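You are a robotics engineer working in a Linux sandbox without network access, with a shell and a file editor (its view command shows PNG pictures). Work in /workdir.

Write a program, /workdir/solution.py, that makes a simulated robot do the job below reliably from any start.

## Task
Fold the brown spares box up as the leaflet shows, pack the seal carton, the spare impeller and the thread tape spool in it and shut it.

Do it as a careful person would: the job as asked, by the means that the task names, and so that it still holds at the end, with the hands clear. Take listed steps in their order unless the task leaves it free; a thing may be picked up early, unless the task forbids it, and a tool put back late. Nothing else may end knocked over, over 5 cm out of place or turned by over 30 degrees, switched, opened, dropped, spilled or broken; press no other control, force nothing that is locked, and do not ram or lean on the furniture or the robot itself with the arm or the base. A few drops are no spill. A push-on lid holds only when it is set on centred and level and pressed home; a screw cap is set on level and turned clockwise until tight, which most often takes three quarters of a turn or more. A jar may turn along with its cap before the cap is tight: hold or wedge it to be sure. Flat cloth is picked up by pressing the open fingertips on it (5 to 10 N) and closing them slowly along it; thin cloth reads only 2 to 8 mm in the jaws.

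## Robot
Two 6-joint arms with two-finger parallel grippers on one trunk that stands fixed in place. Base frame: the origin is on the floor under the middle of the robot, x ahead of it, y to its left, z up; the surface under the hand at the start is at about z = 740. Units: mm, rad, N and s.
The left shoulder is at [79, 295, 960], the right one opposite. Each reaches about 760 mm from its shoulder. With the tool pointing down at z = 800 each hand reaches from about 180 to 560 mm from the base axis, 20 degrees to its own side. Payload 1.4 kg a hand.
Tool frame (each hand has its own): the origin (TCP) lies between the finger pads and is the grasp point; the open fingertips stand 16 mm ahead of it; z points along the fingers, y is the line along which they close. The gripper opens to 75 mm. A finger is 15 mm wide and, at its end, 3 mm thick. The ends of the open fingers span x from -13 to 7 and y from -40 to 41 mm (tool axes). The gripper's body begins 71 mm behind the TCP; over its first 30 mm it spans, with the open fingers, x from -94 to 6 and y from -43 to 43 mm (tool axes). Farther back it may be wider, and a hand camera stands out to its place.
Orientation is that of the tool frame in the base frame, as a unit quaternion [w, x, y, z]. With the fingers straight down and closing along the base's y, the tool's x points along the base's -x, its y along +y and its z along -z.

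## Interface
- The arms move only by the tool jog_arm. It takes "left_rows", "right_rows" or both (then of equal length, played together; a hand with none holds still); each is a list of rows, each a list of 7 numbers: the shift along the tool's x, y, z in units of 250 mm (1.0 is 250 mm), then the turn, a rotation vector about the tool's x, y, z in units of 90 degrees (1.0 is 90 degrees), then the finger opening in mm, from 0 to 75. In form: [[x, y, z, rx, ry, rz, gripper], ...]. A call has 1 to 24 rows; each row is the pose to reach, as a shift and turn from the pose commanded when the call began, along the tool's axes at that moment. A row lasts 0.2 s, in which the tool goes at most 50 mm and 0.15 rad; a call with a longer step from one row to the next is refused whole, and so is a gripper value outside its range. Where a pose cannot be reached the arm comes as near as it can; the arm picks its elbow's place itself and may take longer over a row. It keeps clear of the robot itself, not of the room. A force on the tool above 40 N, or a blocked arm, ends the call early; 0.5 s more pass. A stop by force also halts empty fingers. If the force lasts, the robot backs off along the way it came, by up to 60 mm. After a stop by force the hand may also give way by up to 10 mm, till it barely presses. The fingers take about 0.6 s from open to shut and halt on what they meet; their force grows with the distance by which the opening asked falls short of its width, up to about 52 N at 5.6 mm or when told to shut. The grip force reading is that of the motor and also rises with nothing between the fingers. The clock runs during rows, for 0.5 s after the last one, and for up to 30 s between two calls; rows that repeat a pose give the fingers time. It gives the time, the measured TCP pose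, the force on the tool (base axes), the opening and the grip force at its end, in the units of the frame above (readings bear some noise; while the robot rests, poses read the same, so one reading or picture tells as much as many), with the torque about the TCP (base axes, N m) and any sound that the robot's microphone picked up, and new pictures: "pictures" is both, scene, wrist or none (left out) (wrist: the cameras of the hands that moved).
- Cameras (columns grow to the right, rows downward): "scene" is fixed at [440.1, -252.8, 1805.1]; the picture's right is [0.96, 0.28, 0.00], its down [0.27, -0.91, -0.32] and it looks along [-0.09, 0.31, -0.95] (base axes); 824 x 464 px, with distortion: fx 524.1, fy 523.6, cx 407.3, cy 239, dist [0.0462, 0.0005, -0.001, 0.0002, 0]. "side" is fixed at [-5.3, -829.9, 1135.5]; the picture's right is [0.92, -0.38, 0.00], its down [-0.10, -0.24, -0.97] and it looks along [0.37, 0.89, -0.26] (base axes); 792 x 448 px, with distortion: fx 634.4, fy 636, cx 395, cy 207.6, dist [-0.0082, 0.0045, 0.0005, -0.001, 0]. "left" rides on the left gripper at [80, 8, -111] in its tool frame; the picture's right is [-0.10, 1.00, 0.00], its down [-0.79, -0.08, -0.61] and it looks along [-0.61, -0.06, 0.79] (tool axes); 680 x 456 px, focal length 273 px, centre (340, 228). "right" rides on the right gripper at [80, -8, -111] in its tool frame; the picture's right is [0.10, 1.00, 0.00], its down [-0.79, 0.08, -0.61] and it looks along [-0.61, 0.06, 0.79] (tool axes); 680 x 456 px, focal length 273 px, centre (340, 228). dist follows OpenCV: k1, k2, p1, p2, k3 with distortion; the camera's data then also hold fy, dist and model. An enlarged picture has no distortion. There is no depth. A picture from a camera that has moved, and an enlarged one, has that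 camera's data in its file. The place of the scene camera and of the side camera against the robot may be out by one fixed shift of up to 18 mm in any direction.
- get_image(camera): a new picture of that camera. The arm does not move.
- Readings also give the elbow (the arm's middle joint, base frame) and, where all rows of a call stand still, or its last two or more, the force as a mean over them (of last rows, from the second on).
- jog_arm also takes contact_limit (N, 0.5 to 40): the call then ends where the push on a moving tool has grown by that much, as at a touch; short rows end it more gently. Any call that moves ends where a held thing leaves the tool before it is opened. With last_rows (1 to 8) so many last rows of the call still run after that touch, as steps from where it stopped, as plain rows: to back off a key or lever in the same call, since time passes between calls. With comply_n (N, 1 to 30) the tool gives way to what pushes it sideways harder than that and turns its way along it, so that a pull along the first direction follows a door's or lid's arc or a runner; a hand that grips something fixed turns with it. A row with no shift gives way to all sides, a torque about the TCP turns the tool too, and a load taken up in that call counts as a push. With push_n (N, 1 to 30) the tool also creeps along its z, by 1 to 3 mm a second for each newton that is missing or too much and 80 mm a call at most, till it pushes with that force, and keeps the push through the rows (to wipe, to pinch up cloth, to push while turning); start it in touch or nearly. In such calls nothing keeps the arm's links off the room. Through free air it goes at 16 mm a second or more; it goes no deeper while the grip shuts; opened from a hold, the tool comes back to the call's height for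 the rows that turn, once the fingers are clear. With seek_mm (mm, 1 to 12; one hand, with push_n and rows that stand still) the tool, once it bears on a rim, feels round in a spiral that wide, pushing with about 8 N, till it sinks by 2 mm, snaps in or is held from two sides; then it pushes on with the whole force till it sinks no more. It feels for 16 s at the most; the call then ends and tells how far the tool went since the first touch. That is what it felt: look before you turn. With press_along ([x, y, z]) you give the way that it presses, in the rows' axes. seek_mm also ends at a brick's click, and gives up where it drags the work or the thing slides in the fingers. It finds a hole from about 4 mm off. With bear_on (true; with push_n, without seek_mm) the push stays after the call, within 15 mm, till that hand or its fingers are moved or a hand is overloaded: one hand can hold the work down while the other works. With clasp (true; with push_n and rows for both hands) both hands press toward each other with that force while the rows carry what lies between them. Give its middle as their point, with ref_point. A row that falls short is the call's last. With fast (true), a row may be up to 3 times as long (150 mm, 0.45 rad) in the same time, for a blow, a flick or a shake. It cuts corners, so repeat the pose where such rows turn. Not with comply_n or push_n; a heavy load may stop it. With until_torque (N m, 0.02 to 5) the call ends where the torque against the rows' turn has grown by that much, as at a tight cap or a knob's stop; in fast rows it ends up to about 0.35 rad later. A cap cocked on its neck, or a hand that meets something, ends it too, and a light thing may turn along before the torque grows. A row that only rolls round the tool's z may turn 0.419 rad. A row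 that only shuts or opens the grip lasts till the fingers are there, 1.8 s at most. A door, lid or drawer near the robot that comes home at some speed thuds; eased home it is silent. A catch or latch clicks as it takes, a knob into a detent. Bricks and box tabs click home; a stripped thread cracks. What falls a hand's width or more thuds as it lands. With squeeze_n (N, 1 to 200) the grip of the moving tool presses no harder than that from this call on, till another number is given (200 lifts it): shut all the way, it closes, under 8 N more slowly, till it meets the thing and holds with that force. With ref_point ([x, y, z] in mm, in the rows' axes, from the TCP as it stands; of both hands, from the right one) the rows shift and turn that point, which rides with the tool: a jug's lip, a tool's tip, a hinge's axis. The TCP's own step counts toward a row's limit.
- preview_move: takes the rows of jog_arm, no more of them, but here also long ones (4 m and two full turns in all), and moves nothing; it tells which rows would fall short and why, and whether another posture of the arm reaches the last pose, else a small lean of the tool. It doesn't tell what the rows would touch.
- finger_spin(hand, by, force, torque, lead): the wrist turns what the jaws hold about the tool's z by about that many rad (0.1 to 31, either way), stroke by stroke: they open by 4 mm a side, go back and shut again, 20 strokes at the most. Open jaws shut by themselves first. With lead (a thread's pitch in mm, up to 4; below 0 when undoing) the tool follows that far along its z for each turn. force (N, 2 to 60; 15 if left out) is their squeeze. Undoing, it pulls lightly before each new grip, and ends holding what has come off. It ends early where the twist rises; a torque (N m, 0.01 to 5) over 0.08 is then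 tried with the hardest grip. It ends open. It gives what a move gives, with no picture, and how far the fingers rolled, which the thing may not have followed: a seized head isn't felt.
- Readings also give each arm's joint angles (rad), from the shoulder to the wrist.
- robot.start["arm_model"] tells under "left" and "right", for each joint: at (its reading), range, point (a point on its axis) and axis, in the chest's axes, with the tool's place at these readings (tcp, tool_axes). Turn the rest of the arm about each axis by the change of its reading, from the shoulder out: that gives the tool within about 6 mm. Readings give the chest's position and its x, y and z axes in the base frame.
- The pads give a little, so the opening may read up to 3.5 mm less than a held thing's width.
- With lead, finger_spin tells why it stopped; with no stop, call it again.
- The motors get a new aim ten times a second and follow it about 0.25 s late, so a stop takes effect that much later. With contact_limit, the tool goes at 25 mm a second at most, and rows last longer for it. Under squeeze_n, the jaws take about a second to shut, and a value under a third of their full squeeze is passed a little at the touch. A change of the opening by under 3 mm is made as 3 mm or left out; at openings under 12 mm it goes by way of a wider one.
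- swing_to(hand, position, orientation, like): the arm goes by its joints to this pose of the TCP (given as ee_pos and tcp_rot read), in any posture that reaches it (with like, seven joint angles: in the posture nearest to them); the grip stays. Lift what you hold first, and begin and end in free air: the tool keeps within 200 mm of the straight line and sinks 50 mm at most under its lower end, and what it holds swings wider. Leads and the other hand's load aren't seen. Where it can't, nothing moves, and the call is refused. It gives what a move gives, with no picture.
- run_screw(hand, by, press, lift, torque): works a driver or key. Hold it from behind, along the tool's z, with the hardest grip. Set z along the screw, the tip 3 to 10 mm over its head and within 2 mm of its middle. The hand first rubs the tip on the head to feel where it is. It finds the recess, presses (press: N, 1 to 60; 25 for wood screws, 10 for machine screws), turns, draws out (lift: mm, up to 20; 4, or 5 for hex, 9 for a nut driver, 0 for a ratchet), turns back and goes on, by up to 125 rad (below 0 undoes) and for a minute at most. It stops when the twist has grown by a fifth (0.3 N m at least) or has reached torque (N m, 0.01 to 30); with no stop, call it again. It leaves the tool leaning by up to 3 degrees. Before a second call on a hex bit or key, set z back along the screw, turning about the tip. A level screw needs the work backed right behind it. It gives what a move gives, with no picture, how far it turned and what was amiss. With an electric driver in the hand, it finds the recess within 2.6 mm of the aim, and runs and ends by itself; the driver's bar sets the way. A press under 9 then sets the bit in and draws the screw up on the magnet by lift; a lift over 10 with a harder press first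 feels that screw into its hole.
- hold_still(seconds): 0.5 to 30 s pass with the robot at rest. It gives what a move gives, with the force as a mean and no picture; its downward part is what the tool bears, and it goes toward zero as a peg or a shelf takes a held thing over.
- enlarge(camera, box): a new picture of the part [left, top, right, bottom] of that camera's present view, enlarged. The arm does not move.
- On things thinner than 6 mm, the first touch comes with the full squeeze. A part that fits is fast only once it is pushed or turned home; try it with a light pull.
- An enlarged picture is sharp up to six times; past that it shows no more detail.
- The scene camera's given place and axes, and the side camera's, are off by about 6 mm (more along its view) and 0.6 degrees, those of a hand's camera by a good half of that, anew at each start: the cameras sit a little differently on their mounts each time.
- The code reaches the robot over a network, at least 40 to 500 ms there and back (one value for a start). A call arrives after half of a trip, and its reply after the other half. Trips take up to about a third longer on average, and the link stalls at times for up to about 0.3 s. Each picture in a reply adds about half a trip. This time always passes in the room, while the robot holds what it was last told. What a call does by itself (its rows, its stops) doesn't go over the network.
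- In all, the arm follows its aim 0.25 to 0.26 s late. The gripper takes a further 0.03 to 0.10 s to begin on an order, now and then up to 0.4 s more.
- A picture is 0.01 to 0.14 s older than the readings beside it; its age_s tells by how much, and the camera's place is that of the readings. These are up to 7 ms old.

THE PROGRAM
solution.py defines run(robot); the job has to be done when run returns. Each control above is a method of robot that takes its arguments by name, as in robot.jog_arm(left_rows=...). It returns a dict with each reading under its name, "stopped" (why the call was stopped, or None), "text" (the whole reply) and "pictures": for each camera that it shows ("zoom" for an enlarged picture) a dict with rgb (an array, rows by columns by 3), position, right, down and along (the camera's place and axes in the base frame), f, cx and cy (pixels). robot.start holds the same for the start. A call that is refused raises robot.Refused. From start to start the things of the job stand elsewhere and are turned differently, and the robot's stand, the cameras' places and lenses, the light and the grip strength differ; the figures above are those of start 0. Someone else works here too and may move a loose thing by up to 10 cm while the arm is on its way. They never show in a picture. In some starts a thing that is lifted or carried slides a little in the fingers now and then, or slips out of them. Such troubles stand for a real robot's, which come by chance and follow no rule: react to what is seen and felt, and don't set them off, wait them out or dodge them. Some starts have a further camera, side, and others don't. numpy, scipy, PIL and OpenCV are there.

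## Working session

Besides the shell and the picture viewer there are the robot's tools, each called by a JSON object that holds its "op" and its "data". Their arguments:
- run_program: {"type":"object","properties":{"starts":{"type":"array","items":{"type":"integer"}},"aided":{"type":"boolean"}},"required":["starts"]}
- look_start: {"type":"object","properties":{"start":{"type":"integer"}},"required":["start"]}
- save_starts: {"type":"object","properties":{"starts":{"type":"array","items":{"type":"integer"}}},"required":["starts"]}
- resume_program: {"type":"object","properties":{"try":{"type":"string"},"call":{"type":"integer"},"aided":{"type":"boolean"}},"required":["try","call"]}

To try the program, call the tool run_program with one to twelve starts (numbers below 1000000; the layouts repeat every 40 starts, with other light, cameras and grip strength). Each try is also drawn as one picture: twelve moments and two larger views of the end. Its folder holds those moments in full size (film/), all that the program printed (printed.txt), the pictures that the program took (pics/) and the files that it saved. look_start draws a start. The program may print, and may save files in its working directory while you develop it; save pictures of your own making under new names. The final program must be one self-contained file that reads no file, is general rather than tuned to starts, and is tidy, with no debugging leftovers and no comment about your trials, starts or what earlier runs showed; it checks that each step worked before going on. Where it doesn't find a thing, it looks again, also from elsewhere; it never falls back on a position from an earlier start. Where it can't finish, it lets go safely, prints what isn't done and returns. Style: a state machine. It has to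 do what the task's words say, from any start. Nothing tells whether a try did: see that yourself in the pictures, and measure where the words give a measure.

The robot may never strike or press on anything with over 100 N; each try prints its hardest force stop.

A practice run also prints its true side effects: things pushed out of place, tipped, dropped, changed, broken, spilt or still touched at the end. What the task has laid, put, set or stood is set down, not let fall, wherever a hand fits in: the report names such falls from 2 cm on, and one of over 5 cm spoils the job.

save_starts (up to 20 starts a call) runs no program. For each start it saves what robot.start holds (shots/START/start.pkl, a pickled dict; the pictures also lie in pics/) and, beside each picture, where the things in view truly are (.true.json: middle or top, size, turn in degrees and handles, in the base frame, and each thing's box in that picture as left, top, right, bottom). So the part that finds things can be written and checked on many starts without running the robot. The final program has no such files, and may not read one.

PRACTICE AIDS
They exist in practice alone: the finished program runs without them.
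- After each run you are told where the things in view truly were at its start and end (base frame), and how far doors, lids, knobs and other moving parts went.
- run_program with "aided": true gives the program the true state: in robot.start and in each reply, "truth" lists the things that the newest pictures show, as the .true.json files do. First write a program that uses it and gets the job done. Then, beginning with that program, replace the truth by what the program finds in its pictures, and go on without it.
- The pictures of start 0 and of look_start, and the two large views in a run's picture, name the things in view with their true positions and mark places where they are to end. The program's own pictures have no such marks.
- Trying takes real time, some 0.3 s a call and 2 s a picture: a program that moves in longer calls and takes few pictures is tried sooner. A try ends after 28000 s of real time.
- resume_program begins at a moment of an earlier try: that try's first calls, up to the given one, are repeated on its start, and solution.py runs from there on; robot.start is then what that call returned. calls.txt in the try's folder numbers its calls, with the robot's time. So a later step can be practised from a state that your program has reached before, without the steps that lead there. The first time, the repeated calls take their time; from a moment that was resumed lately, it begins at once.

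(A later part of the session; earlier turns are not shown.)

```bash
cd /workdir && sed -n 1,520p job.py
```

```text
from collections import Counter
from enum import Enum
from itertools import compress, islice, product
from scipy.ndimage import distance_transform_edt
from scipy.sparse import csr_matrix
from scipy.sparse.csgraph import dijkstra
from core import *
from sv import *

# ---------------------------------------------------------------- ways of laying a hand on the box
# A pose is the place of the fingertips and the tool's axes, in the box frame.

FLAT_WIDTH = {'L': 54.7, 'R': 54.7, 'F': 55, 'I': 52.6}
LID = 'LW', 'RW', 'flap', 'lid'


def sin(angle):
    return np.sin(rad(angle))


def cos(angle):
    return np.cos(rad(angle))


def heading(angle):
    return np.array([cos(angle), sin(angle), 0])


def ray(angle):
    return np.array([cos(angle), sin(angle)])


def between(a, b, step):
    """Values from after a up to b, no more than step apart."""
    return np.linspace(a, b, int(abs(b - a) / step) + 2)[1:]


def filled_in(path, count):
    """So many rows from each row of a table to the next."""
    return [row for a, b in zip(path, path[1:]) for row in np.linspace(a, b, count + 1)[1:]]


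def springs_back_to(angle):
    """Where a crease comes to rest after it was held at this angle."""
    return 0.635 * angle - 6


def gap_between(moving, fixed, shifts):
    """How far a convex shape in the plane stays from another one at each of its shifts; less than 0 where they overlap."""
    normals = ray(np.arange(0, 360, 15))
    return (shifts @ normals + (moving @ normals).min(0) - (fixed @ normals).max(0)).max(1)


class Way:
    """One way to do a step: its cost, its telling poses with their finger openings, and the panels it touches."""

    cost, hands, touches = 0, HANDS, ()
    grade = 0       # a way of a higher grade is less sure, and is taken only if no place near by allows a lower one
    rests = both_halves([(62, -50), (62, 50)])      # points that need the bench under them
    held = None     # how many of the poses are taken while the other hand holds the box
    still = None    # how many of the poses are taken before the box goes along with the hand
    outcomes = ()   # crease angles that it may leave behind when it goes wrong
    raised = [(0, 0, 1e4)]      # points of the panels that it moves toward the holding arm
    sweeps = np.zeros((0, 3))   # points that the panels pass on their way up
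    reserved = {}               # for a hand, a tree of the room on the bench that the box has to leave it

    def keys(self):
        raise NotImplementedError


class Across(Way):
    """The jaws across the crease of a panel that lies flat: x runs outward from the crease, w up."""

    SCOOP = -25     # the tilt with which the outer finger gets under a lifted edge

    def __init__(self, name, side, lean, along=0):
        _, point, out, _ = PANELS[name]
        self.name, self.width, self.out = name, FLAT_WIDTH[name], np.array([*out, 0.])
        self.axis = np.cross(self.out, Z)
        self.origin = np.array([*point, 6 * abs(sin(lean))]) + along * self.axis
        self.R = upright(side * self.axis, lean)
        self.outer = np.sign(self.R[:, 1] @ self.out)
        self.cost, self.touches, self.grade = 0.3 * abs(lean), (name,), int(abs(lean) > 20) + int(abs(lean) > 30)
        self.rests = Way.rests + [(self.origin + x * self.out + s * self.axis)[:2] for x in (0, self.width + 8) for s in (-40, 40)]
        self.outcomes = [{name: angle} for angle in (0, 20, 42, 65, 88)]
        self.label = (name, side, lean, along)

    def pose(self, x, w, tilt, y=0):
        """The point that lies y outward of the middle between the tips is at (x, w); the hand tilts inward."""
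        R = turn(self.axis, rad(tilt)) @ self.R
        return self.origin + x * self.out + w * Z - y * self.outer * R[:, 1], R

    def polar(self, radius, angle):
        """The shut fingers lie along the panel."""
        return self.pose(radius * cos(angle), CARD / 2 + radius * sin(angle), angle - 90)

    def scoop_keys(self):
        return [(self.pose(self.width + 14, 40, self.SCOOP, 16), 32), (self.pose(self.width - 8, 6, self.SCOOP, 16), 32)]


class Pinch(Across):
    """The inner finger holds the crease down while the outer one takes the edge up."""

    TILT = 44

    def keys(self):
        return [(self.pose(20, 30, -4), 75), (self.pose(20, 0, -4), 75), (self.pose(0, 3, Pinch.TILT, -26), 52),
                (self.pose(5, 45, 5, -37), 75)]


class Swing(Across):
    """The fingers take the lifted edge by its faces and turn it past upright."""

    FULL, PART = 149, 104

    def __init__(self, name, side, lean, top):
        super().__init__(name, side, lean)
        self.top, self.cost = top, self.cost + 22 * (top == self.PART)
        self.label += (top,)

    def viewing(self):
        return self.pose(-25, 85, 15)

    def keys(self):
        return [*self.scoop_keys(), *[(self.polar(self.width - 14, angle), 3) for angle in between(90, self.top, 35)],
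                (self.polar(self.width + 15, 80), 40), (self.viewing(), 75)]


class Stand(Swing):
    """A pinch and then a swing."""

    def keys(self):
        return Pinch.keys(self) + super().keys()


class Grasp(Way):
    """The fingers take a standing side, ear or wing by its faces from above."""

    GAP = 36

    def __init__(self, name, angles, flip, lean):
        self.name, self.angles, self.touches, self.cost = name, angles, (name, name[0]), 0.3 * abs(lean)
        up = np.array([1. if name[0] == 'R' else -1., 0, 0])
        u, v = {'': (123, 0), 'B': (123, 103), 'F': (123, -103), 'W': (108, 196)}[name[1:]]
        self.point = np.array([up[0] * u, v, CARD / 2])
        self.R = turn(Z, rad(lean)) @ np.array([flip * Y, np.cross(-up, flip * Y), -up]).T
        self.outcomes = [{name: angle} for angle in (-10, 20, 55, 87)]
        self.label = (name, flip, lean)

    def pose(self, back=0, **angles):
        R, t = panel_poses({**self.angles, **angles})[self.name]
        return R @ (self.point - back * self.R[:, 2]) + t, R @ self.R

    def keys(self):
        return [(self.pose(40), self.GAP), (self.pose(), self.GAP)]


class Handle(Grasp):
    """A side by which the box is slid. The shutting jaws may bring it up a little, but never leave it leaning inward."""

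    def __init__(self, name, angles, flip, lean, rise):
        super().__init__(name, {**angles, name: min(angles[name] + rise, 87)}, flip, lean)
        self.rise = max(self.angles[name] - angles[name], 0)
        self.GAP, self.cost = 36 + 1.2 * self.rise, self.cost + self.rise


def handles(names, angles):
    return [Handle(name, angles, flip, lean, rise) for name in names for flip in (1, -1) for lean in (-30, -15, 0, 15, 30, 45, -45)
            for rise in ((0, 11, 22) if angles[name] < 72 else (0,))]


class EarTurn(Grasp):
    """The jaws come down already turned a little; shutting them brings the ear there."""

    SIDE, FIRST, TOP = 87, 22, 148

    def __init__(self, name, angles, flip, lean):
        super().__init__(name, angles, flip, lean)
        outward = np.sign(self.point[1]) * Y
        if self.R[:, 0] @ outward > 0:      # the fingers' slanted edges face the side and may not come down on it
            self.point, self.hands = self.point + 6 * outward, HANDS * bool(self.R[:, 2] @ outward < .01)

    def at(self, angle, back=0):
        return self.pose(back, **{self.name[0]: self.SIDE, self.name: angle})

    def start(self):
        return min(self.angles[self.name] + self.FIRST, max(self.angles[self.name], 45))

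    def first(self, back=0):
        return self.pose(back, **{self.name: self.start()})

    def keys(self):
        turning = [(self.at(angle), 3) for angle in (60, 90, 120, self.TOP)]
        return [(self.first(40), 62), (self.first(), 62), *turning, (self.at(80, 40), 24)]


class Fold(Grasp):
    """The fingers take a wing or the flap of the raised lid by its faces and turn it about its crease."""

    POINTS = {'LW': (-113, 204), 'RW': (113, 204), 'flap': (0, 272)}

    def __init__(self, name, angles, flip, lean):
        out, is_flap = np.array([*PANELS[name][2], 0.]), name == 'flap'
        along = flip * np.cross(Z, out)
        self.name, self.angles, self.cost = name, angles, 0.15 * abs(lean)
        self.point = np.array([*self.POINTS[name], CARD / 2])
        self.R = turn(Z, rad(flip * lean)) @ np.array([along, np.cross(-out, along), -out]).T
        self.ahead, self.top, self.dip = (8, 124, 18) if is_flap else (35, 149, 0)
        self.touches = LID[:4 if is_flap else 3 if angles['flap'] < 15 else 2]
        self.outcomes = [{name: angle} for angle in (0, 20, 42, 65, 88)]
        self.label = (name, flip, lean)

    def start(self):
        return min(self.angles[self.name] + self.ahead, max(self.angles[self.name], 60))

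    def at(self, angle, back=0):
        """The lid dips while the flap goes over, or the hand would have to lie level."""
        return self.pose(back, **{self.name: angle, 'B': self.angles['B'] - np.interp(angle, [75, self.top], [0, self.dip])})

    def keys(self):
        turning = [(self.at(angle), 3) for angle in between(self.start(), self.top, 35)]
        return [(self.at(self.start(), 60), 75), (self.at(self.start()), 75), *turning, (self.at(springs_back_to(self.top), 60), 75)]


class WallGrasp(Way):
    """The fingers take the finished front wall by its faces."""

    GAP, touches = 36, ('F', 'T', 'I', 'LF', 'RF')

    def __init__(self, u, flip, lean):
        self.tip, self.R, self.cost = np.array([u, -63, 38.]), upright(flip * X, lean), 0.2 * abs(lean)
        self.label = ('wall', u, flip, lean)

    def pose(self, back=0):
        return self.tip - back * self.R[:, 2], self.R

    def keys(self):
        return [(self.pose(45), self.GAP), (self.pose(), self.GAP)]


class Tip(WallGrasp):
    """The box is tipped over onto its back wall, which lies on the bench and so comes to stand against the ears."""

    TOP, REST, still = 89, 40, 2
    rests = Way.rests + both_halves([(62, 125)])
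    outcomes = [dict(base=base, B=wall) for base, wall in ((0, 0), (0, 20), (0, REST), (35, 35), (55, 55), (75, 75))]
    sweeps = np.vstack([[(u, 66.5 - 141 * cos(a), 141 * sin(a)) for u in (-90, 0, 90) for a in range(23, 114, 15)],
                        *[outline_of(panel_points({'B': a}, LID), 60) for a in (17, 34, 50)]])

    def __init__(self, u, flip, lean, start):
        super().__init__(u, flip, lean)
        self.tip, self.start = self.tip - 8 * Z, start

    def at(self, angle, back=0):
        R, t = panel_poses({'base': angle})['base']
        return R @ (self.tip - back * self.R[:, 2]) + t, R @ self.R

    def pose(self, back=0):
        return self.at(self.start, back)

    def keys(self):
        return super().keys() + [(self.at(angle), 10) for angle in np.linspace(0, self.TOP, 4)] + [(self.at(0, 60), 75)]


def wall_grasps(kind=WallGrasp, *more):
    return [kind(flip * u, flip, lean, *more) for flip in (1, -1) for u in (0, 45) for lean in (-15, 0, 18, 33, 44)]


class Shut(Way):
    """The jaws straddle the lid's far crease. The rear finger pushes the lid over, the front one bends the flap inward."""

    # the angles of the back wall and of the lid, the hand's tilt toward the front, the opening
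    RAISE = np.array([(88, 0, -35, 75), (90, 12, -40, 75)])
    CLOSE = np.array([(90, 12, -40, 75), (90, 12, -40, 56), (90, 12, -31, 46), (90, 12, -21, 34), (90, 13, -19, 32), (90, 44, 12, 32),
                      (89, 74, 40, 32), (90, 74, 25, 44), (90, 76, 5, 58), (90, 93, 0, 60)], float)
    REACH, touches, held = 31, ('lid', 'flap', 'LW', 'RW', 'F', 'T', 'I', 'LF', 'RF'), 4
    SHUT = dict(B=88, lid=94, flap=86)
    outcomes = [dict(B=wall, lid=lid, flap=72) for wall, lid in ((22, 0), (50, 0), (55, 20), (60, 45), (84, 62), (87, 80))] + [SHUT]

    def __init__(self, angles, side, lean, u):
        self.start, self.u, self.cost = (angles['B'], angles['lid'], -35, 75), u, 0.3 * abs(lean) + 0.1 * abs(u)
        self.R, self.lower = upright(side * X, lean), 6 * abs(sin(lean))
        self.rear = np.sign(self.R[1, 1])
        self.raised = panel_points({**angles, 'B': 90, 'lid': 12}, self.touches[:4])
        slack = np.clip(.85 * angles['lid'] - 3, 0, 42) * np.array([-1, 1, 0, 0])       # a lid that is bent already keeps the wall back
        self.RAISE, self.CLOSE = self.RAISE + slack, self.CLOSE + slack * (np.arange(len(self.CLOSE)) < 5)[:, None]
        self.CLOSE[5, 1:3] += np.clip(angles['lid'] - 26, 0, 22)
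        self.label = ('shut', side, lean, u)

    def at(self, wall, lid, tilt, gap, back=0):
        R, t = panel_poses({'B': wall, 'lid': lid})['lid']
        tool, slope = turn(X, rad(tilt)) @ self.R, turn(X, rad(max(wall + lid, 90 + tilt)))
        crease, up = R @ [self.u, 244.5, CARD / 2] + t, turn(X, rad(tilt))[:, 2]
        rear_tip = crease - slope @ [0, self.REACH, CARD / 2] + (self.lower + back) * up
        return rear_tip - self.rear * gap / 2 * tool[:, 1], tool

    def push(self, wall, lid, tilt, gap):
        """The force that turns the lid, and that which keeps the jaws from riding up over the crease."""
        return 1.2 * turn(X, rad(wall + lid))[:, 2] - np.interp(gap, [34, 46], [2.5, 0]) * turn(X, rad(tilt))[:, 2]

    def keys(self):
        return [(self.at(*self.start, 70), 75), *[(self.at(*k), k[3]) for k in (self.start, *self.CLOSE[[0, 4, 5, 6, 9]])],
                (self.at(*self.CLOSE[-1], 60), 75)]


class PressShut(Shut):
    """The flap is in; the lid only has to go down."""

    def keys(self):
        return [(self.at(*self.CLOSE[-2], 50), 75), (self.at(*self.CLOSE[-1]), 60)]


class Hold(Way):
    """Both fingertips press the blank on the bench, somewhere along its middle line."""

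    GAP = 70

    def __init__(self, v, direction, lean):
        self.tip = np.array([0, v, CARD + 6 * abs(sin(lean))])
        self.R, self.cost = upright(heading(direction), lean), 0.15 * abs(lean)
        self.rests = Way.rests + [(self.tip + y * self.R[:, 1])[:2] for y in (-45, 45)]
        self.label = ('hold', v, direction, lean)

    def pose(self, up=0):
        return self.tip + up * Z, self.R

    def keys(self):
        return [(self.pose(30), self.GAP), (self.pose(), self.GAP)]


def holds(*spots):
    return [Hold(v, direction, lean) for v in spots for direction in range(0, 360, 30) for lean in (-15, 0, 20, 36)]


class Roll(Across):
    """The front wall: it is raised by its inner wall, its top crease is broken, and its inner wall is rolled over."""

    # the wall's angle, that of both top creases together, the push inward and downward
    RISE = np.array([(0, 65, 0, 0), (15, 58, 5, 1), (35, 45, 5, 2.5), (60, 30, 4, 3), (86, 15, 2.5, 4)])
    # the outer fingertip's height, the hand's tilt, the opening, the push inward and downward
    TUCK = np.array([(48, -40, 75, 3.5, 0), (48, -40, 50, 3, .5), (47, -20, 48, 2, 2), (43, 0, 46, 1, 3), (29, 0, 40, 0, 3.5), (9, 0, 36, 0, 3)])
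    RAISED, FLAT, LOW, TOP, AGAIN = 48, 10, 22, 100, (85, 37)      # angles of the wall and of its top while the top crease is broken
    LOCKED = dict(F=89.6, T=81, I=98.4)

    def __init__(self, side, lean):
        super().__init__('F', side, lean)
        self.inner = Across('I', side, lean)
        self.touches = 'F', 'T', 'I', 'LF', 'RF'
        self.outcomes = [dict(zip('FTI', angles)) for angles in (
            (0, 0, 20), (25, 2, 22), (50, 2, 22), (22, 52, 20), (18, 75, 32), (50, 55, 25), (55, 60, 55))] + [self.LOCKED]

    def by_inner_wall(self, wall, bend, radius):
        """The jaws hold the inner wall, their tips so far from its crease."""
        tips = 55 * ray(wall) + 6.9 * ray(wall + min(bend / 2, 10)) + radius * ray(wall + bend) + [0, 1.5]
        return self.pose(*tips, wall + bend - 90)

    def deep(self, wall, top, back=0):
        """The jaws hold the inner wall and the wall's top as one; their tips lie just short of the top crease."""
        return self.pose(*(55 * ray(wall) + (back + 1) * ray(wall + top) + [0, 1.5]), wall + top - 90)

    def behind(self, wall, off=0, back=0):
        """The jaws are wide open, the outer finger lies behind the wall's top."""
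        tilt = np.interp(wall, [40, 80], [-25, self.TUCK[0, 1]])
        top = 55.5 * ray(wall) + 1.5 * ray(wall - 90) + [off, 1.5]
        tip = top - np.interp(wall, [25, 60], [6, 9]) * ray(max(wall, 90 + tilt)) + back * ray(90 + tilt)
        return self.pose(*tip, tilt, 37.5)

    def astride(self, height, tilt, gap):
        """The outer finger keeps the wall upright, the inner one bears on the inner wall."""
        return self.pose(2.5 + tilt / 40, height, tilt, gap / 2)

    def keys(self):
        return [*self.inner.scoop_keys(), (self.by_inner_wall(*self.RISE[-1, :2], 38), 3),
                (self.deep(self.RAISED, self.FLAT, 80), 75), (self.deep(self.LOW, self.TOP), 3), (self.deep(*self.AGAIN), 3),
                (self.behind(30, 10, 60), 75), (self.behind(30), 75),
                *[(self.astride(*k[:3]), k[2]) for k in self.TUCK[[0, 3]]], *[(self.astride(w, 0, 40), 40) for w in (7, 80)]]


class Take:
    """The jaws round a part; the direction of the hand's camera is in the part's frame."""

    def __init__(self, direction, lean):
        self.direction, self.lean = direction, lean
        self.tip = 6 * abs(sin(lean)) * Z - 8 * sin(lean) * heading(direction)      # their low corners by the part's middle
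        self.R = upright(heading(direction), lean)

    def pose(self, place, up=0):
        return turn(Z, place[2]) @ self.tip + [*place[:2], BENCH + up], turn(Z, place[2]) @ self.R


class Put(Way):
    """A part is lowered where it and the fingers have the most room, and is then edged over the floor toward its slot."""

    WALLS = np.array([(-85, -58), (85, 63)])
    SHIFTS = np.mgrid[-10:11:2, -24:25:2].reshape(2, -1).T
    LEANS, ABOVE, LOWEST = (0, 15, 24), 73, -1
    touches = ('L', 'R', 'F', 'T', 'I', 'LF', 'RF', 'LB', 'RB')

    def __init__(self, part, direction, lean, reserved, others):
        self.take, self.gap = Take(direction, lean), part.width + 8
        self.hands, self.reserved = list(reserved), reserved
        shut, spots = self.fingers(part.width, 61), part.slot + self.SHIFTS
        final = np.clip(part.slot, self.WALLS[0] - shut.min((0, 1)), self.WALLS[1] - shut.max((0, 1)))
        moving = np.vstack([*self.fingers(self.gap - 4, 61), part.body[:, :2]])
        to_walls = np.minimum(spots + moving.min(0) - self.WALLS[0], self.WALLS[1] - spots - moving.max(0)).min(1)
        to_parts = np.min([to_walls] + [gap_between(shape, fixed, spots) for fixed in others
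                                        for shape in (*self.fingers(self.gap, 24), part.body[:, :2])], 0)
        costs = 3 * (8 - to_walls).clip(0) + 2 * (6 - to_parts).clip(0) + 99 * (to_walls < 5)
        costs += .1 * np.abs(spots - final).sum(1)
        best = np.argmin(costs)
        self.spot, self.final = np.array([*spots[best], 0]), np.array([*final, 0])
        self.lands = self.final     # where the part comes to lie
        self.cost = costs[best] + np.abs(final - part.slot) @ [1.2, .7] + .1 * abs(lean)
        self.grade = min(int(self.cost / 20), 2)
        self.fits = to_walls[best] >= 5 and abs(final[0] - part.slot[0]) < 2 and abs(final[1] - part.slot[1]) < 14
        self.label = (part.name, direction, lean, self.spot[:2], self.final[:2], round(to_walls[best], 1), round(to_parts[best], 1))

    def fingers(self, gap, height):
        """Each finger up to a height, as seen from above."""
        finger = (hand_points(gap)[:4 * len(FINGER)] - TIP * Z).reshape(2, -1, 3) @ self.take.R.T + self.take.tip + CARD * Z
        return finger[:, finger[0, :, 2] < height, :2]

    def pose(self, up=0, spot=None):
        return self.take.pose(self.spot if spot is None else spot, CARD + up - BENCH)

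    def keys(self):
        return [(self.pose(up, spot), self.gap) for spot in (self.spot, self.final) for up in (self.ABOVE, 0)]


class Reseat(Put):
    """A packed part is taken anew, as near its middle as the walls allow, and is moved to its slot."""

    LOWEST = 4

    def __init__(self, part, direction, lean, others):
        self.take, self.gap = Take(direction, lean), part.width + 10
        fingers = self.fingers(self.gap, 55)
        spot = np.clip(part.spot[:2], self.WALLS[0] - fingers.min((0, 1)), self.WALLS[1] - fingers.max((0, 1)))
        along, across = np.abs(turn(Z, rad(-direction))[:2, :2] @ (spot - part.spot[:2]))
        room = min([8] + [gap_between(shape, fixed, spot[None])[0] for fixed in others for shape in self.fingers(self.gap, 20)])
        self.lands = np.array([part.slot[0], max(part.spot[1], part.slot[1]), 0])
        self.spot = np.array([*spot, 0])
        self.final = self.spot + (self.lands - part.spot) * [1, 1, 0]
        self.cost = along + 3 * across + 2 * (8 - room) + .1 * abs(lean)
        self.fits = along < (6 if part.is_round else 14) and across < 4 and room > 0
        self.label = ('reseat', part.name, direction, lean, self.spot[:2], self.final[:2], round(room, 1))


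def place_frames(places):
    """Rotations and shifts of box frames from rows of x, y and yaw."""
    c, s, zero = np.cos(places[:, 2]), np.sin(places[:, 2]), np.zeros(len(places))
    return np.stack([c, -s, zero, s, c, zero, zero, zero, zero + 1], -1).reshape(-1, 3, 3), np.c_[places[:, :2], zero + BENCH]


# ---------------------------------------------------------------- where to do a step

class Planner:
    """Finds a hand and a way for a step, a place for the box at which there is one, and a route to that place."""

    AXES = np.arange(220, 680, 20), np.arange(-380, 580, 20), rad(np.arange(0, 360, 10))
    CORNER, VOXEL, VOXELS = np.array([-100, -800, BENCH]), 8, (140, 200, 48)
    LEVER = np.array([1, 1, 170])       # a turn of one radian counts as so many millimetres

    def __init__(self, rig, scout):
        self.rig, self.belief, self.scout = rig, rig.belief, scout
        self.field = self.things = None
        self.chosen, self.failed = [], []       # hands with their ways
        self.barred = []                        # places to which no hand can slide the box from where it is

    def note_failure(self):
        self.failed, self.chosen = self.failed + self.chosen, []

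    def failures(self, hand, way):
        """How often much the same way has gone wrong."""
        return sum(hand == h and np.linalg.norm(way.tips[0] - w.tips[0]) < 25 and np.trace(way.turns[0].T @ w.turns[0]) > 2.98 for h, w in self.failed)

    def voxels(self, points):
        cells = np.clip((points - self.CORNER) / self.VOXEL + .5, 0, np.array(self.VOXELS) - 1).astype(int)
        return tuple(np.moveaxis(cells, -1, 0))

    def map_room(self):
        """Maps how far each point lies from the robot's trunk and from the things on the bench."""
        empty, self.things = np.ones(self.VOXELS, bool), cKDTree(np.vstack([self.CORNER, *self.rig.obstacles.values()]))
        empty[self.voxels(self.things.data)] = False
        points = np.moveaxis(np.indices(self.VOXELS), 0, -1) * self.VOXEL + self.CORNER
        self.field = np.minimum(distance_transform_edt(empty) * self.VOXEL, trunk_distance(points))

    def room(self, points, places):
        """How far points that go with the box stay from all else."""
        R, t = place_frames(places)
        return self.field[self.voxels(points @ R.transpose(0, 2, 1) + t[:, None])].min(1)

    def on_bench(self, places, points):
        """How far points that go with the box stay within the bench's near edges."""
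        R, t = place_frames(places)
        return ((R[:, :2, :2] @ np.transpose(points)).min(2) + t[:, :2] - self.scout.bench[0]).min(1)

    def free(self, places):
        """How much room the box has at these places; too little where it would not lie safely on the bench."""
        points = panel_points(self.belief.angles())
        points = np.vstack([points[::60], outline_of(points), outline_of(points[points[:, 2] < 12], 20)])
        return np.minimum(self.on_bench(places, PANELS['base'][3] + PANELS['B'][3]) + 46, self.room(points, places))

    def distance_from(self, tree, places):
        """How far the box at these places stays from some points, up to 40 mm."""
        R, t = place_frames(places)
        points = panel_points(self.belief.angles())[::11] @ R.transpose(0, 2, 1) + t[:, None]
        return tree.query(points, distance_upper_bound=40)[0].min(1)

    def clear_of_box(self, ways):
        """Those ways in which the hand keeps off the panels that it is not to touch."""
        angles, trees, kept = self.belief.angles(), {}, []
        for way in ways:
            if way.touches not in trees:
                points = panel_points(angles, [name for name in NAMES if name not in way.touches])
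                trees[way.touches] = cKDTree(np.vstack([points[points[:, 2] > 12], [0, 0, 1e4]]))
            poses, way.gaps = zip(*way.keys())
            way.tips, way.turns = map(np.array, zip(*poses))
            hands = np.array([(hand_points(gap) - TIP * Z) @ R.T + tip for (tip, R), gap in zip(poses, way.gaps)])
            way.points, way.while_held = hands.reshape(-1, 3), hands[:way.held].reshape(-1, 3)
```

```bash
cd /workdir && sed -n 520,1050p job.py
```

```text
            way.points, way.while_held = hands.reshape(-1, 3), hands[:way.held].reshape(-1, 3)
            room = trees[way.touches].query(hands[:way.still], distance_upper_bound=20)[0].min()
            if room > 6 and hands[:, -len(HAND_BODY):, 2].min() > 10:
                way.penalty = way.cost + 20 - min(room, 20)
                heights = way.points[:, 2]
                way.outline = np.vstack([way.sweeps] + [outline_of(way.points[heights < top]) for top in (heights.min() + 25, 125, 999)
                                                        if top > heights.min()])
                kept.append(way)
        return kept

    def pair(self, ways, holding):
        """Notes for each way which holds leave it room."""
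        for way in ways:
            tree = cKDTree(way.while_held)
            way.holds = np.array([tree.query(hold.points[::3], distance_upper_bound=30)[0].min() > 22 for hold in holding], bool)

    def joints(self, hand, way, places):
        R, t = place_frames(places)
        q, slack = self.rig.arms[hand].chain.inverse(way.tips @ R.transpose(0, 2, 1) + t[:, None], R[:, None] @ way.turns,
                                                     self.belief.offsets(hand))
        return q, slack.min(1)

    def reaches(self, hand, ways, places, wanted):
        """For each way and place, whether the hand gets there."""
        good = np.zeros((len(ways), len(places)), bool)
        for row, way in zip(good, ways):
            allowed = hand in way.hands and self.failures(hand, way) < 2
            left = np.flatnonzero(allowed & (self.on_bench(places, way.rests) > 100 * wanted - 5))
            left = left[self.joints(hand, way, places[left])[1] > wanted]
            left = left[self.room(way.outline, places[left]) > 8 + 70 * wanted]
            row[left] = hand not in way.reserved or self.distance_from(way.reserved[hand], places[left]) > 11 + 70 * wanted
        return good

    def ranked(self, hand, ways, place, other_arm, wanted):
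        """The ways that this hand can take at a place, the best first, each with its worth and the arm's joints."""
        trees = self.things, *other_arm
        tried = [(way, *self.joints(hand, way, place)) for way, good in zip(ways, self.reaches(hand, ways, place, wanted)) if good[0]]
        tried = [(min(100 * slack[0], 30) - way.penalty - 15 * self.failures(hand, way), way, q[0]) for way, q, slack in tried]
        for worth, way, q in sorted(tried, key=lambda entry: -entry[0])[:20]:
            room = min(self.rig.clearance(hand, k, gap, trees, False) for k, gap in zip(q, way.gaps))
            if room > 8 + 70 * wanted + 6 * self.failures(hand, way):
                yield worth + min(room - 30, 0), way, q

    def at(self, place, ways, holding, wanted):
        """The working hand, its way and the other hand's hold; or None."""
        place, choices = np.atleast_2d(place), []
        (R,), (t,) = place_frames(place)
        for hand in HANDS:
            for worth, way, q in islice(self.ranked(hand, ways, place, self.rig.parked_trees(other(hand)), wanted), 3):
                if not holding:
                    choices.append((worth, hand, way, None))
                    continue
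                swept = self.rig.arm_trees(hand, q[:way.held], way.gaps)
                raised, holder = cKDTree(way.raised @ R.T + t), self.rig.arms[other(hand)].chain
                fitting = ((min(worth, hold_worth), hand, way, hold)
                           for hold_worth, hold, k in self.ranked(other(hand), list(compress(holding, way.holds)), place, swept, wanted)
                           if raised.query(holder.surface(k[-1], 10), distance_upper_bound=20)[0].min() > 14)
                choices += islice(fitting, 3)
        return max(choices, key=lambda choice: choice[0])[1:] if choices else None

    def change(self, start, goal):
        change = goal - start
        change[..., 2] = (change[..., 2] + np.pi) % (2 * np.pi) - np.pi
        return change

    def standing_sides(self):
        return [name for name in 'LR' if self.belief.angles()[name] > 48]

    def routes(self):
        """The cost of sliding the box to each place of a grid, and each one's forerunner. Only a side can turn it."""
        here, turns = self.belief.x[Belief.BOX], (-1, 0, 1) if self.standing_sides() else (0,)
        self.grid = np.stack(np.meshgrid(*self.AXES, indexing='ij'), -1).reshape(-1, 3) + [0, 0, here[2]]
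        room, shape = self.free(self.grid), [len(axis) for axis in self.AXES]
        reached = np.min([np.linalg.norm(self.grid[:, :2] - arm.chain.foot[:2], axis=1) for arm in self.rig.arms.values()], 0) < 640
        distance = np.linalg.norm(self.change(here, self.grid) * self.LEVER, axis=1)
        usable = reached & (room >= np.minimum(self.free(here[None])[0] + distance / 8 - 4, 14))
        for place in self.barred:
            usable &= np.linalg.norm(self.change(self.grid, place) * self.LEVER, axis=1) > 24
        cells, index = np.indices(shape).reshape(3, -1).T, np.arange(len(room))
        near = np.flatnonzero(usable & (distance < 45) & np.isin((cells[:, 2] + 1) % shape[2] - 1, turns))
        links = [(np.full(len(near), len(room)), near, distance[near] + 1)]
        for step in product((-1, 0, 1), (-1, 0, 1), turns):
            to = np.ravel_multi_index((cells + step).T, shape, mode=('clip', 'clip', 'wrap'))
            keep = usable & usable[to] & (to != index)
            length = np.linalg.norm(self.change(self.grid[keep], self.grid[to[keep]]) * self.LEVER, axis=1)
            links.append((index[keep], to[keep], length * np.interp(room[to[keep]], [10, 35], [3, 1])))
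        source, target, cost = map(np.concatenate, zip(*links))
        graph = csr_matrix((cost, (source, target)), (len(room) + 1,) * 2)
        cost, before = dijkstra(graph, indices=len(room), return_predecessors=True)
        return np.where(room > 16, cost[:-1], np.inf), before

    def station(self, ways, holding, wanted, farthest=np.inf):
        """A route to the nearest place at which one of the ways can be taken, or None."""
        cost, before = self.routes()
        order = np.argsort(cost)[:(cost < farthest).sum()]
        failed, tries = np.full((1, 3), 1e4), np.full((len(HANDS), len(ways)), 40)
        for cells in np.array_split(order, len(order) // 1000 + 1):
            likely = np.array([self.reaches(hand, ways, self.grid[cells], wanted) for hand in HANDS])
            for hand, works in zip(HANDS, likely) if holding else ():
                left = np.flatnonzero(works.any(0))
                held = self.reaches(other(hand), holding, self.grid[cells[left]], wanted)
                works[:, left] &= np.array([way.holds for way in ways]) @ held
            for cell, works in zip(cells, np.moveaxis(likely, -1, 0)):
                if not (tries[works] > 0).any() or np.linalg.norm(self.change(self.grid[cell], failed) * self.LEVER, axis=1).min() < 38:
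                    continue
                if self.at(self.grid[cell], ways, holding, wanted):
                    route = [cell]
                    while before[route[0]] < len(self.grid):
                        route.insert(0, before[route[0]])
                    return list(self.grid[route])
                failed, tries = np.vstack([failed, self.grid[cell]]), tries - works
        return None

    def surest(self, ways, holding):
        """The ways up to the lowest grade for which a place is near enough."""
        for grade in sorted({way.grade for way in ways})[:-1]:
            surer = [way for way in ways if way.grade <= grade]
            if self.station(surer, holding, .16, 420):
                return surer
        return ways

    def path(self, goal):
        """Places on the straight way from where the box is to the goal."""
        start = self.belief.x[Belief.BOX]
        change = self.change(start, goal)
        return start + np.linspace(0, 1, int(np.linalg.norm(change * self.LEVER) / 14) + 2)[:, None] * change

    def carrier(self, route):
        """The farthest place of a route to which one hand can slide the box, with that hand and its hold; or None."""
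        angles, changes = self.belief.angles(), self.change(self.belief.x[Belief.BOX], np.array(route)) * self.LEVER
        by_side = handles(self.standing_sides(), angles)
        if np.linalg.norm(changes[-1]) < 3:
            holding = []
        elif not by_side or len(self.barred) > 3 and angles['F'] < 80 and abs(changes[0, 2]) < 3:
            holding, route = self.clear_of_box(holds(25)), route[:1] if by_side else route
        else:
            holding = self.clear_of_box(by_side)
        for goal in route[::-1]:
            path = self.path(goal)
            room = self.free(path)
            if goal is not route[0] and room.min() < min(room[0] - 5, 12):
                continue
            tried = [(hand, way, *self.joints(hand, way, path)) for hand in HANDS for way in holding]
            tried = [(way.penalty + 15 * self.failures(hand, way) - min(100 * slack.min(), 30), hand, way, q) for hand, way, q, slack in tried
                     if slack.min() > .08 and self.room(way.outline, path).min() > 13]
            for _, hand, way, q in sorted(tried, key=lambda entry: entry[0])[:12]:
                trees = self.things, *self.rig.parked_trees(other(hand))
                if min(self.rig.clearance(hand, k, way.GAP, trees, False) for k in q[::3, 1]) > 12:
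                    self.chosen = [(hand, way)]
                    return goal, hand, way
        self.barred.append(route[0])
        return None


# ---------------------------------------------------------------- the steps

class Carrier:
    """Picks the parts up from the bench and sets them down on it."""

    ABOVE, LEANS = 58, (-25, -12, 0, 15, 25, 35, 44)

    def __init__(self, rig, scout):
        self.rig, self.scout = rig, scout
        self.failed = []        # hands with the poses at which they did not get or set down a part
        self.goes = Counter()   # how often each part was to be laid aside

    def note(self, *args, **options):
        pass

    def trees(self, hand, part, with_box=True):
        """All that a hand has to keep clear of while it handles a part."""
        R, t = self.rig.belief.box()
        things = [points for name, points in self.rig.obstacles.items() if name != part.name]
        things += [panel_points(self.rig.belief.angles()) @ R.T + t] * with_box
        return cKDTree(np.vstack(things)), *self.rig.parked_trees(other(hand))

    def worth(self, hand, poses, gap, trees):
        """How easily a hand gets to these poses; 0 if it does not."""
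        q, slack = self.rig.arms[hand].chain.inverse(*map(np.array, zip(*poses)), self.rig.belief.offsets(hand))
        room = slack.min() > .03 and min(self.rig.clearance(hand, k, gap, trees, False) for k in q)
        (tip, R), *_ = poses
        failures = sum(hand == h and np.linalg.norm(tip - t) < 25 and np.trace(R.T @ turned) > 2.8 for h, t, turned in self.failed)
        return (min(100 * slack.min(), 25) + 1.5 * min(room, 20)) * (room > 6) * max(1 - failures / 2, 0)

    def takes(self, hand, part, place, leans, trees, crosswise=False):
        """The ways in which a hand can take a part at a place, the best first."""
        takes = [Take(direction, lean) for lean in leans for direction in range(0, 360, 15 if part.is_round else 90 if crosswise else 180)]
        worth = [self.worth(hand, [take.pose(place), take.pose(place, self.ABOVE)], 75, trees) for take in takes]
        order = np.argsort([.3 * abs(take.lean) - w for take, w in zip(takes, worth)])
        return [takes[i] for i in order if worth[i]]

    def room_needed(self, part, lean):
        """For each hand that can take a part, at least once the box is out of its way, a tree of the room that this takes."""
        needed = {}
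        for with_box, hand in product((True, False), HANDS):
            if hand not in needed and (takes := self.takes(hand, part, part.place, [lean], self.trees(hand, part, with_box))):
                chain = self.rig.arms[hand].chain
                joints = [chain.inverse(*takes[0].pose(part.place, up))[0] for up in (0, self.ABOVE)]
                needed[hand] = cKDTree(np.vstack([chain.surface(q, 75) for q in joints]))
        return needed

    def confirm(self, hand, part):
        """Looks from the hand whether the part still lies where it was."""
        before = part.place
        if part not in self.scout.spot_parts(self.rig.glance(hand)):
            part.missed.append(before)
            self.scout.put_down(part, None)
            raise Trouble(f'the {part.name} is not where it was')
        if np.linalg.norm((part.place - before) * [1, 1, 50]) > 25:
            raise Trouble(f'the {part.name} has been moved')

    def straddle(self, hand, part, take):
        """Sets the open fingertips on the bench, on both sides of a part's middle."""
        rig, (tip, R) = self.rig, take.pose(part.place)
        rig.move(hand, dict(tip=tip + 35 * Z, R=R), dict(tip=tip + 5 * Z, step=8))
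        rig.settle(hand, 2)
        rig.touch_down(hand)
        for _ in range(2):
            here = rig.tip(hand)[0]
            place = self.scout.sight(part, rig.glance(hand), tip[2] - here[2])
            off = np.zeros(3) if place is None else (tip - here + place - part.place) * [1, 1, 0]
            self.note('  straddle', here - tip, place is not None, off @ R)
            if abs(off @ np.cross(R[:, 1], Z)) < 4 or np.linalg.norm(off) > 25:
                break
            rig.shift(hand, 10 * Z, off)
            rig.touch_down(hand)

    def pick(self, hand, part, take):
        rig, arm = self.rig, self.rig.arms[hand]
        rig.park(other(hand))
        self.failed.append((hand, *take.pose(part.place)))      # until it has worked
        rig.travel(hand, *take.pose(part.place, self.ABOVE), 75)
        self.confirm(hand, part)
        self.straddle(hand, part, take)
        rig.move(hand, dict(grip=0, rows=7), squeeze_n=rig.PART_SQUEEZE)
        place, (tip, R) = part.place, take.pose(part.place)
        self.note(' picked', part.name, place[:2], take.direction, take.lean, hand=hand, truth=True)
        self.scout.put_down(part, None)
        if not -9 < arm.gap - np.ptp(part.corners @ heading(take.direction + 90)) < 4:
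            raise Trouble(f'the {part.name} is not between the fingers')
        arm.load = (part.points(place) - tip) @ R + TIP * Z
        rig.move(hand, dict(tip=tip + 34 * Z, step=10))
        self.still_holds(hand, part)
        self.failed.pop()

    def still_holds(self, hand, part):
        if self.rig.arms[hand].gap < 25:
            raise Trouble(f'the {part.name} has slipped out of the fingers')

    def release(self, hand, gap, up):
        arm = self.rig.arms[hand]
        arm.grip, arm.load = arm.gap, None
        self.rig.move(hand, dict(grip=gap), dict(rows=3), squeeze_n=200)
        self.rig.move(hand, dict(tip=self.rig.tip(hand)[0] + up * Z, step=10))

    def set_down(self, hand, part, take, place):
        """False, with the part still in the hand, if there is no bench to be felt."""
        self.failed.append((hand, *take.pose(place)))
        self.rig.travel(hand, *take.pose(place, 34), 0)
        self.still_holds(hand, part)
        self.rig.move(hand, dict(tip=take.pose(place, 6)[0], step=8))
        if not self.rig.touch_down(hand):
            self.rig.move(hand, dict(tip=take.pose(place, 34)[0], step=8))
            return False
        self.release(hand, 75, self.ABOVE)
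        self.scout.put_down(part, place)
        self.confirm(hand, part)
        self.failed.pop()
        return True

    def move_aside(self, part):
        """Lays a part far to the right, where it is out of the way and handy to pack; False if no hand can take it."""
        for each in self.scout.parts:
            self.scout.locate(each)
        (x0, y0), (x1, y1) = self.scout.bench
        spots = np.mgrid[y0 + 100:y1 - 100:25, max(x0 + 70, 290):x1 - 55:25].reshape(2, -1).T[:, ::-1]
        for hand in HANDS[::-1]:
            trees, foot = self.trees(hand, part), self.rig.arms[hand].chain.foot
            takes = self.takes(hand, part, part.place, self.LEANS, trees, True)
            for spot in spots[trees[0].query(np.insert(spots, 2, BENCH, axis=1))[0] > 75] if takes else ():
                for take, swerve in product(takes[:4], (0, 45, -45, 90, -90)):
                    place = np.array([*spot, np.arctan2(*(foot[:2] - spot)[::-1]) + rad(swerve - take.direction)])
                    if all(self.worth(hand, [t.pose(place), t.pose(place, self.ABOVE)], 75, trees) > 42
                           for t in (take, Take(take.direction * part.is_round, 15))):
                        self.carry(hand, part, take, place)
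                        return True
        return False

    def carry(self, hand, part, take, place):
        self.note('aside', hand, part.name, place[:2])
        self.goes[part] += 1
        origin = part.place
        self.pick(hand, part, take)
        if self.set_down(hand, part, take, place):
            part.aside = place
        else:
            self.scout.bench[0, 1] = max(self.scout.bench[0, 1], place[1] + 20)
            self.set_down(hand, part, take, origin)

    def pull(self, part):
        """Hooks the shut fingertips into a part that lies too far off and draws it nearer."""
        rig, hand = self.rig, self.scout.nearer_hand(part.points(part.place).mean(0))
        trees, home = self.trees(hand, part), unit([*rig.arms[hand].chain.foot[:2] - part.place[:2], 0])

        def tips(R):
            tip = np.array([*part.place[:2], BENCH + part.height - 4]) - (part.catch(-home) + 9) * home + 2 * R[:, 0] * [1, 1, 0]
            return tip + 40 * Z + 25 * home, tip, tip + 90 * home, tip + 100 * home + 50 * Z

        turns = [upright(home, lean) @ turn(Z, rad(roll)) for lean in (36, 42, 48, 54, 60) for roll in (-90, 90, -65, 65)]
        worth = [min(self.worth(hand, [(tip, R) for tip in tips(R)], 0, trees), 45) for R in turns]
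        if not max(worth):
            raise Trouble(f'the {part.name} is out of reach')
        R = turns[np.argmax(worth)]
        rig.park(other(hand))
        rig.travel(hand, tips(R)[0], R, 75)
        self.confirm(hand, part)
        _, hooked, nearer, off = tips(R)
        rig.move(hand, dict(tip=hooked + 16 * Z, grip=0, rows=5))
        rig.settle(hand, 2)
        rig.move(hand, dict(tip=hooked, step=3), dict(force=-2 * Z, rows=2), dict(tip=nearer, force=home - 2 * Z, step=4),
                 dict(force=0 * Z, rows=2), dict(tip=nearer + 20 * Z, step=4), dict(tip=off, step=10), dict(grip=75, rows=3))
        self.note(' pulled', part.name, np.argmax(worth), hand=hand, truth=True)
        self.scout.put_down(part, None)
        self.scout.spot_parts(rig.glance(hand))

    def clear_away(self):
        """Moves aside that part which lies most in the way; False if there is none left."""
        loose = [part for part in self.scout.parts if part.place is not None and part.spot is None]
        loose = [part for part in loose if not part.lies_near(part.aside, 40) and self.goes[part] < 4]
        return any(map(self.move_aside, sorted(loose, key=lambda part: np.linalg.norm(part.place[:2] - (400, 50)))))


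class Folder:
    """The steps that are done on the box."""

    def __init__(self, rig, scout):
        self.rig, self.belief, self.scout, self.planner = rig, rig.belief, scout, Planner(rig, scout)
        self.carrier = Carrier(rig, scout)
        self.outcomes = ()
        self.tight = []     # sides that may be in a wing's way
        self.reseated = Counter()
        self.lid_went_down = False

    def note(self, *args, **options):
        pass

    def leg(self, pose, **options):
        R, t = self.belief.box()
        return dict(tip=R @ pose[0] + t, R=R @ pose[1], **options)

    def local(self, point):
        R, t = self.belief.box()
        return (point - t) @ R

    def miss(self, hand, pose):
        """How far the fingertips are from a pose, in the box frame."""
        return self.local(self.rig.tip(hand)[0]) - pose[0]

    def insist(self, hand, pose, direction):
        """Pushes harder along a direction of the box frame while a crease holds the fingertips back; gives by how much."""
        force, extra = self.rig.arms[hand].force, 0
        for _ in range(4):
            short = -self.miss(hand, pose) @ direction
            if short < 1.5 or extra > 3.5:
                break
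            extra = min(extra + .3 + .2 * short, 4)
            self.rig.move(hand, dict(force=force + extra * self.belief.box()[0] @ direction, rows=2), dict())
        return extra

    def approach(self, hand, pose, grip):
        """Goes to a pose by the box and looks at it from there."""
        self.rig.travel(hand, **self.leg(pose), grip=grip)
        before = self.belief.x[Belief.BOX].copy()
        self.check(hand)
        if np.linalg.norm(self.planner.change(before, self.belief.x[Belief.BOX]) * Planner.LEVER) > 22:
            raise Trouble('the box has been moved')

    def check(self, hand, guesses=({},)):
        if not self.belief.explain([self.rig.glance(hand)], guesses):
            raise Trouble('the box does not look as expected')

    def has_card(self, hand):
        if self.rig.arms[hand].gap > 4:     # the jaws may be late
            self.rig.move(hand, dict(grip=0, rows=4))
        return 1 < self.rig.arms[hand].gap < 5

    def prepare(self, ways, holding=()):
        """Chooses how to do a step, having first slid the box to where it can be done."""
        planner, self.outcomes = self.planner, ()
        planner.chosen, planner.barred = [], []
        wanted, all_ways, holding = len(holding), planner.clear_of_box(ways), planner.clear_of_box(holding)
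        if not all_ways or wanted and not holding:
            raise Trouble('the box leaves the hand no room')
        planner.pair(all_ways, holding)
        for count in range(18):
            self.scout.spot_parts(self.rig.overview())
            planner.map_room()
            ways = planner.surest(all_ways, holding) if count % 6 == 0 else ways
            here, margins = self.belief.x[Belief.BOX], (.07, .14, .22) if count else (.12,)
            choice = next(filter(None, (planner.at(here, ways, holding, margin) for margin in margins)), None)
            if choice:
                self.note('plan', choice[0], choice[1].label, choice[2] and choice[2].label)
                self.rig.park(other(choice[0]))
                self.outcomes = choice[1].outcomes
                planner.chosen = [(hand, way) for hand, way in zip((choice[0], other(choice[0])), choice[1:]) if way]
                return choice
            route = planner.station(ways, holding, .22) or planner.station(ways, holding, .14)
            if not route and self.carrier.clear_away():
                continue
            route = route or planner.station(ways, holding, .09)
            if route and (slide := planner.carrier(route)):
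                self.slide(*slide)
                planner.barred = []
            elif not route and planner.failed:
                planner.failed = []
            elif not route:
                break
        raise Trouble('there is no place at which the hands reach the box')

    def slide(self, goal, hand, way):
        """Slides the box over the bench: by a standing side, or under two fingertips while it is flat."""
        rig, by_side = self.rig, isinstance(way, Grasp)
        self.note('slide', hand, way.label, goal[:2], deg(goal[2]))
        self.rig.park(other(hand))
        if by_side:
            self.approach(hand, way.pose(40), way.GAP)
            if self.belief.angles()[way.name] < 45:
                raise Trouble('the side lies too low to slide the box by')
            way.angles[way.name] = 87 if way.angles['F'] > 80 else min(self.belief.angles()[way.name] + way.rise, 87)
            rig.move(hand, self.leg(way.pose(), step=10), dict(grip=0, rows=5))
            if not self.has_card(hand):
                raise Trouble('the side is not between the fingers')
        else:
            self.hold(hand, way, 5)
        rows, path = [], self.planner.path(goal)
        force = 0 * Z if by_side else 2 * unit([*(path[-1] - path[0])[:2], 0]) - 5 * Z
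        for place in path[1:]:
            self.belief.x[Belief.BOX] = place
            rows += rig.line(hand, **self.leg(way.pose()), force=force)
        rig.play(hand, rows)
        if by_side:
            rig.move(hand, dict(rows=2), dict(grip=way.GAP - 6, rows=4), self.leg(way.pose(45)), dict(grip=75, rows=2))
            self.belief.box_nudged(way.rise / 2, way.rise / 8)
        else:
            rig.move(hand, dict(rows=2), dict(force=-2 * Z, rows=4))
            self.let_go(hand, way)
        self.measure(hand)

    def ease_out(self, name):
        hand, way, _ = self.prepare(handles([name], self.belief.angles()))
        self.slide(self.belief.x[Belief.BOX].copy(), hand, way)

    def hold(self, hand, way, press=12):
        self.approach(hand, way.pose(30), way.GAP)
        self.rig.move(hand, self.leg(way.pose(6)), self.leg(way.pose(-2), step=3))
        self.rig.move(hand, self.leg(way.pose(), force=-press * Z))
        self.belief.box_nudged(4, 1)

    def let_go(self, hand, way):
        self.rig.move(hand, dict(force=0 * Z), self.leg(way.pose(30)))
        self.belief.box_nudged(3, 1)

    def measure(self, hand, spread=8, otherwise=(), **expected):
        """Looks how far the creases stand after a step that may also have nudged the box."""
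        self.belief.expect(spread, **expected)
        self.belief.box_nudged()
        self.check(hand, [{}, *otherwise])
        self.note(' seen', {n: f'{self.belief.angles()[n]:.0f}+-{self.belief.spread(n):.1f}' for n in expected}, truth=True)

    def pinch(self, hand, way):
        """Lifts the edge of a flat panel so that it stays off the bench."""
        rig, arm, width, tilt = self.rig, self.rig.arms[hand], way.width, -4
        gap = width + 7
        middle = width + 4.5 - gap / 2

        def tilting_moment():
            moment = arm.moment - np.cross(TIP * arm.pose[1][:, 2] / 1000, arm.felt)
            return -moment @ self.belief.box()[0] @ way.axis

        def rolled(tilt):
            pose = way.pose(middle - gap / 2, 3, tilt, -gap / 2)
            return self.leg(pose, force=-7 / max(np.hypot(*pose[1][:2, 2]), .44) * Z, point=-way.outer * gap / 2 * Y)

        self.approach(hand, way.pose(middle, 30, tilt), 75)
        rig.move(hand, self.leg(way.pose(middle, 8, tilt), grip=gap, rows=3), self.leg(way.pose(middle, -1.5, tilt), step=3))
        rig.move(hand, self.leg(way.pose(middle, 1, tilt), force=-16 * Z))
        for count in range(16):     # until both fingertips bear
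            outer_bears = tilting_moment() <= -.004 * gap
            if count and not outer_bears:
                break
            tilt += .5 if outer_bears else -2
            rig.move(hand, self.leg(way.pose(middle, 1, tilt), rows=2))
        moments = [tilting_moment()]  # dev
        tilt -= .5 * (tilting_moment() > .1)
        rig.move(hand, self.leg(way.pose(middle, 1, tilt), rows=2))
        moments += [tilting_moment()]  # dev
        rig.move(hand, dict(grip=width - 10, rows=8), squeeze_n=9 * arm.eased)      # less than makes the inner finger slide
        moments += [tilting_moment()]  # dev
        gap, middle = arm.gap, (self.local(rig.tip(hand)[0]) - way.origin) @ way.out - 2
        gaps, level = [gap], tilt  # dev
        for goal, step in ((6, 1.2), (20, 3), (32, 3), (Pinch.TILT, 4)):
            if arm.gap < width - 8:
                break
            rig.move(hand, *map(rolled, between(tilt, goal, step)))
            tilt = goal
            gaps.append(arm.gap)  # dev
        else:
            rig.dwell(6)
        self.note('pinched', way.label[1:3], way.name, level, count, round(arm.eased, 2), *moments, gaps, truth=True)
        if tilt > 20:
            rig.move(hand, *map(rolled, between(tilt, 20, 5)))
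        arm.grip = arm.gap
        rig.move(hand, dict(grip=75, force=0 * Z, rows=3), self.leg(way.pose(middle - gap / 2, 25, min(tilt, 15), -37)),
                 self.leg(way.pose(5, 45, 5, -37)), squeeze_n=200)
        likely = np.interp(tilt, [20, 32, Pinch.TILT], [0, 7, 18])
        self.measure(hand, 5, [{way.name: 18 * (likely < 10)}], **{way.name: likely})

    def scoop(self, hand, way):
        """Gets the outer finger under a lifted edge and shuts the jaws; gives how far from the crease the tips are."""
        rig, tilt, angle = self.rig, way.SCOOP, self.belief.angles()[way.name]
        edge_x, edge_w = way.width * cos(angle), way.width * sin(angle)
        depth = min((edge_w - 5) / cos(tilt), 20)
        x, w, radius = edge_x + depth * sin(tilt), edge_w - depth * cos(tilt), way.width - depth

        def outer_tip(x, w, **options):
            return self.leg(way.pose(x, w, tilt, 16), **options)

        self.approach(hand, way.pose(x + 22, edge_w + 20, tilt, 16), 32)
        rig.move(hand, outer_tip(x + 10, w + 4, step=8), outer_tip(x + 6, w, step=4))
        rig.settle(hand, 1.5)
        rig.move(hand, outer_tip(x - 1, w, step=3))
```

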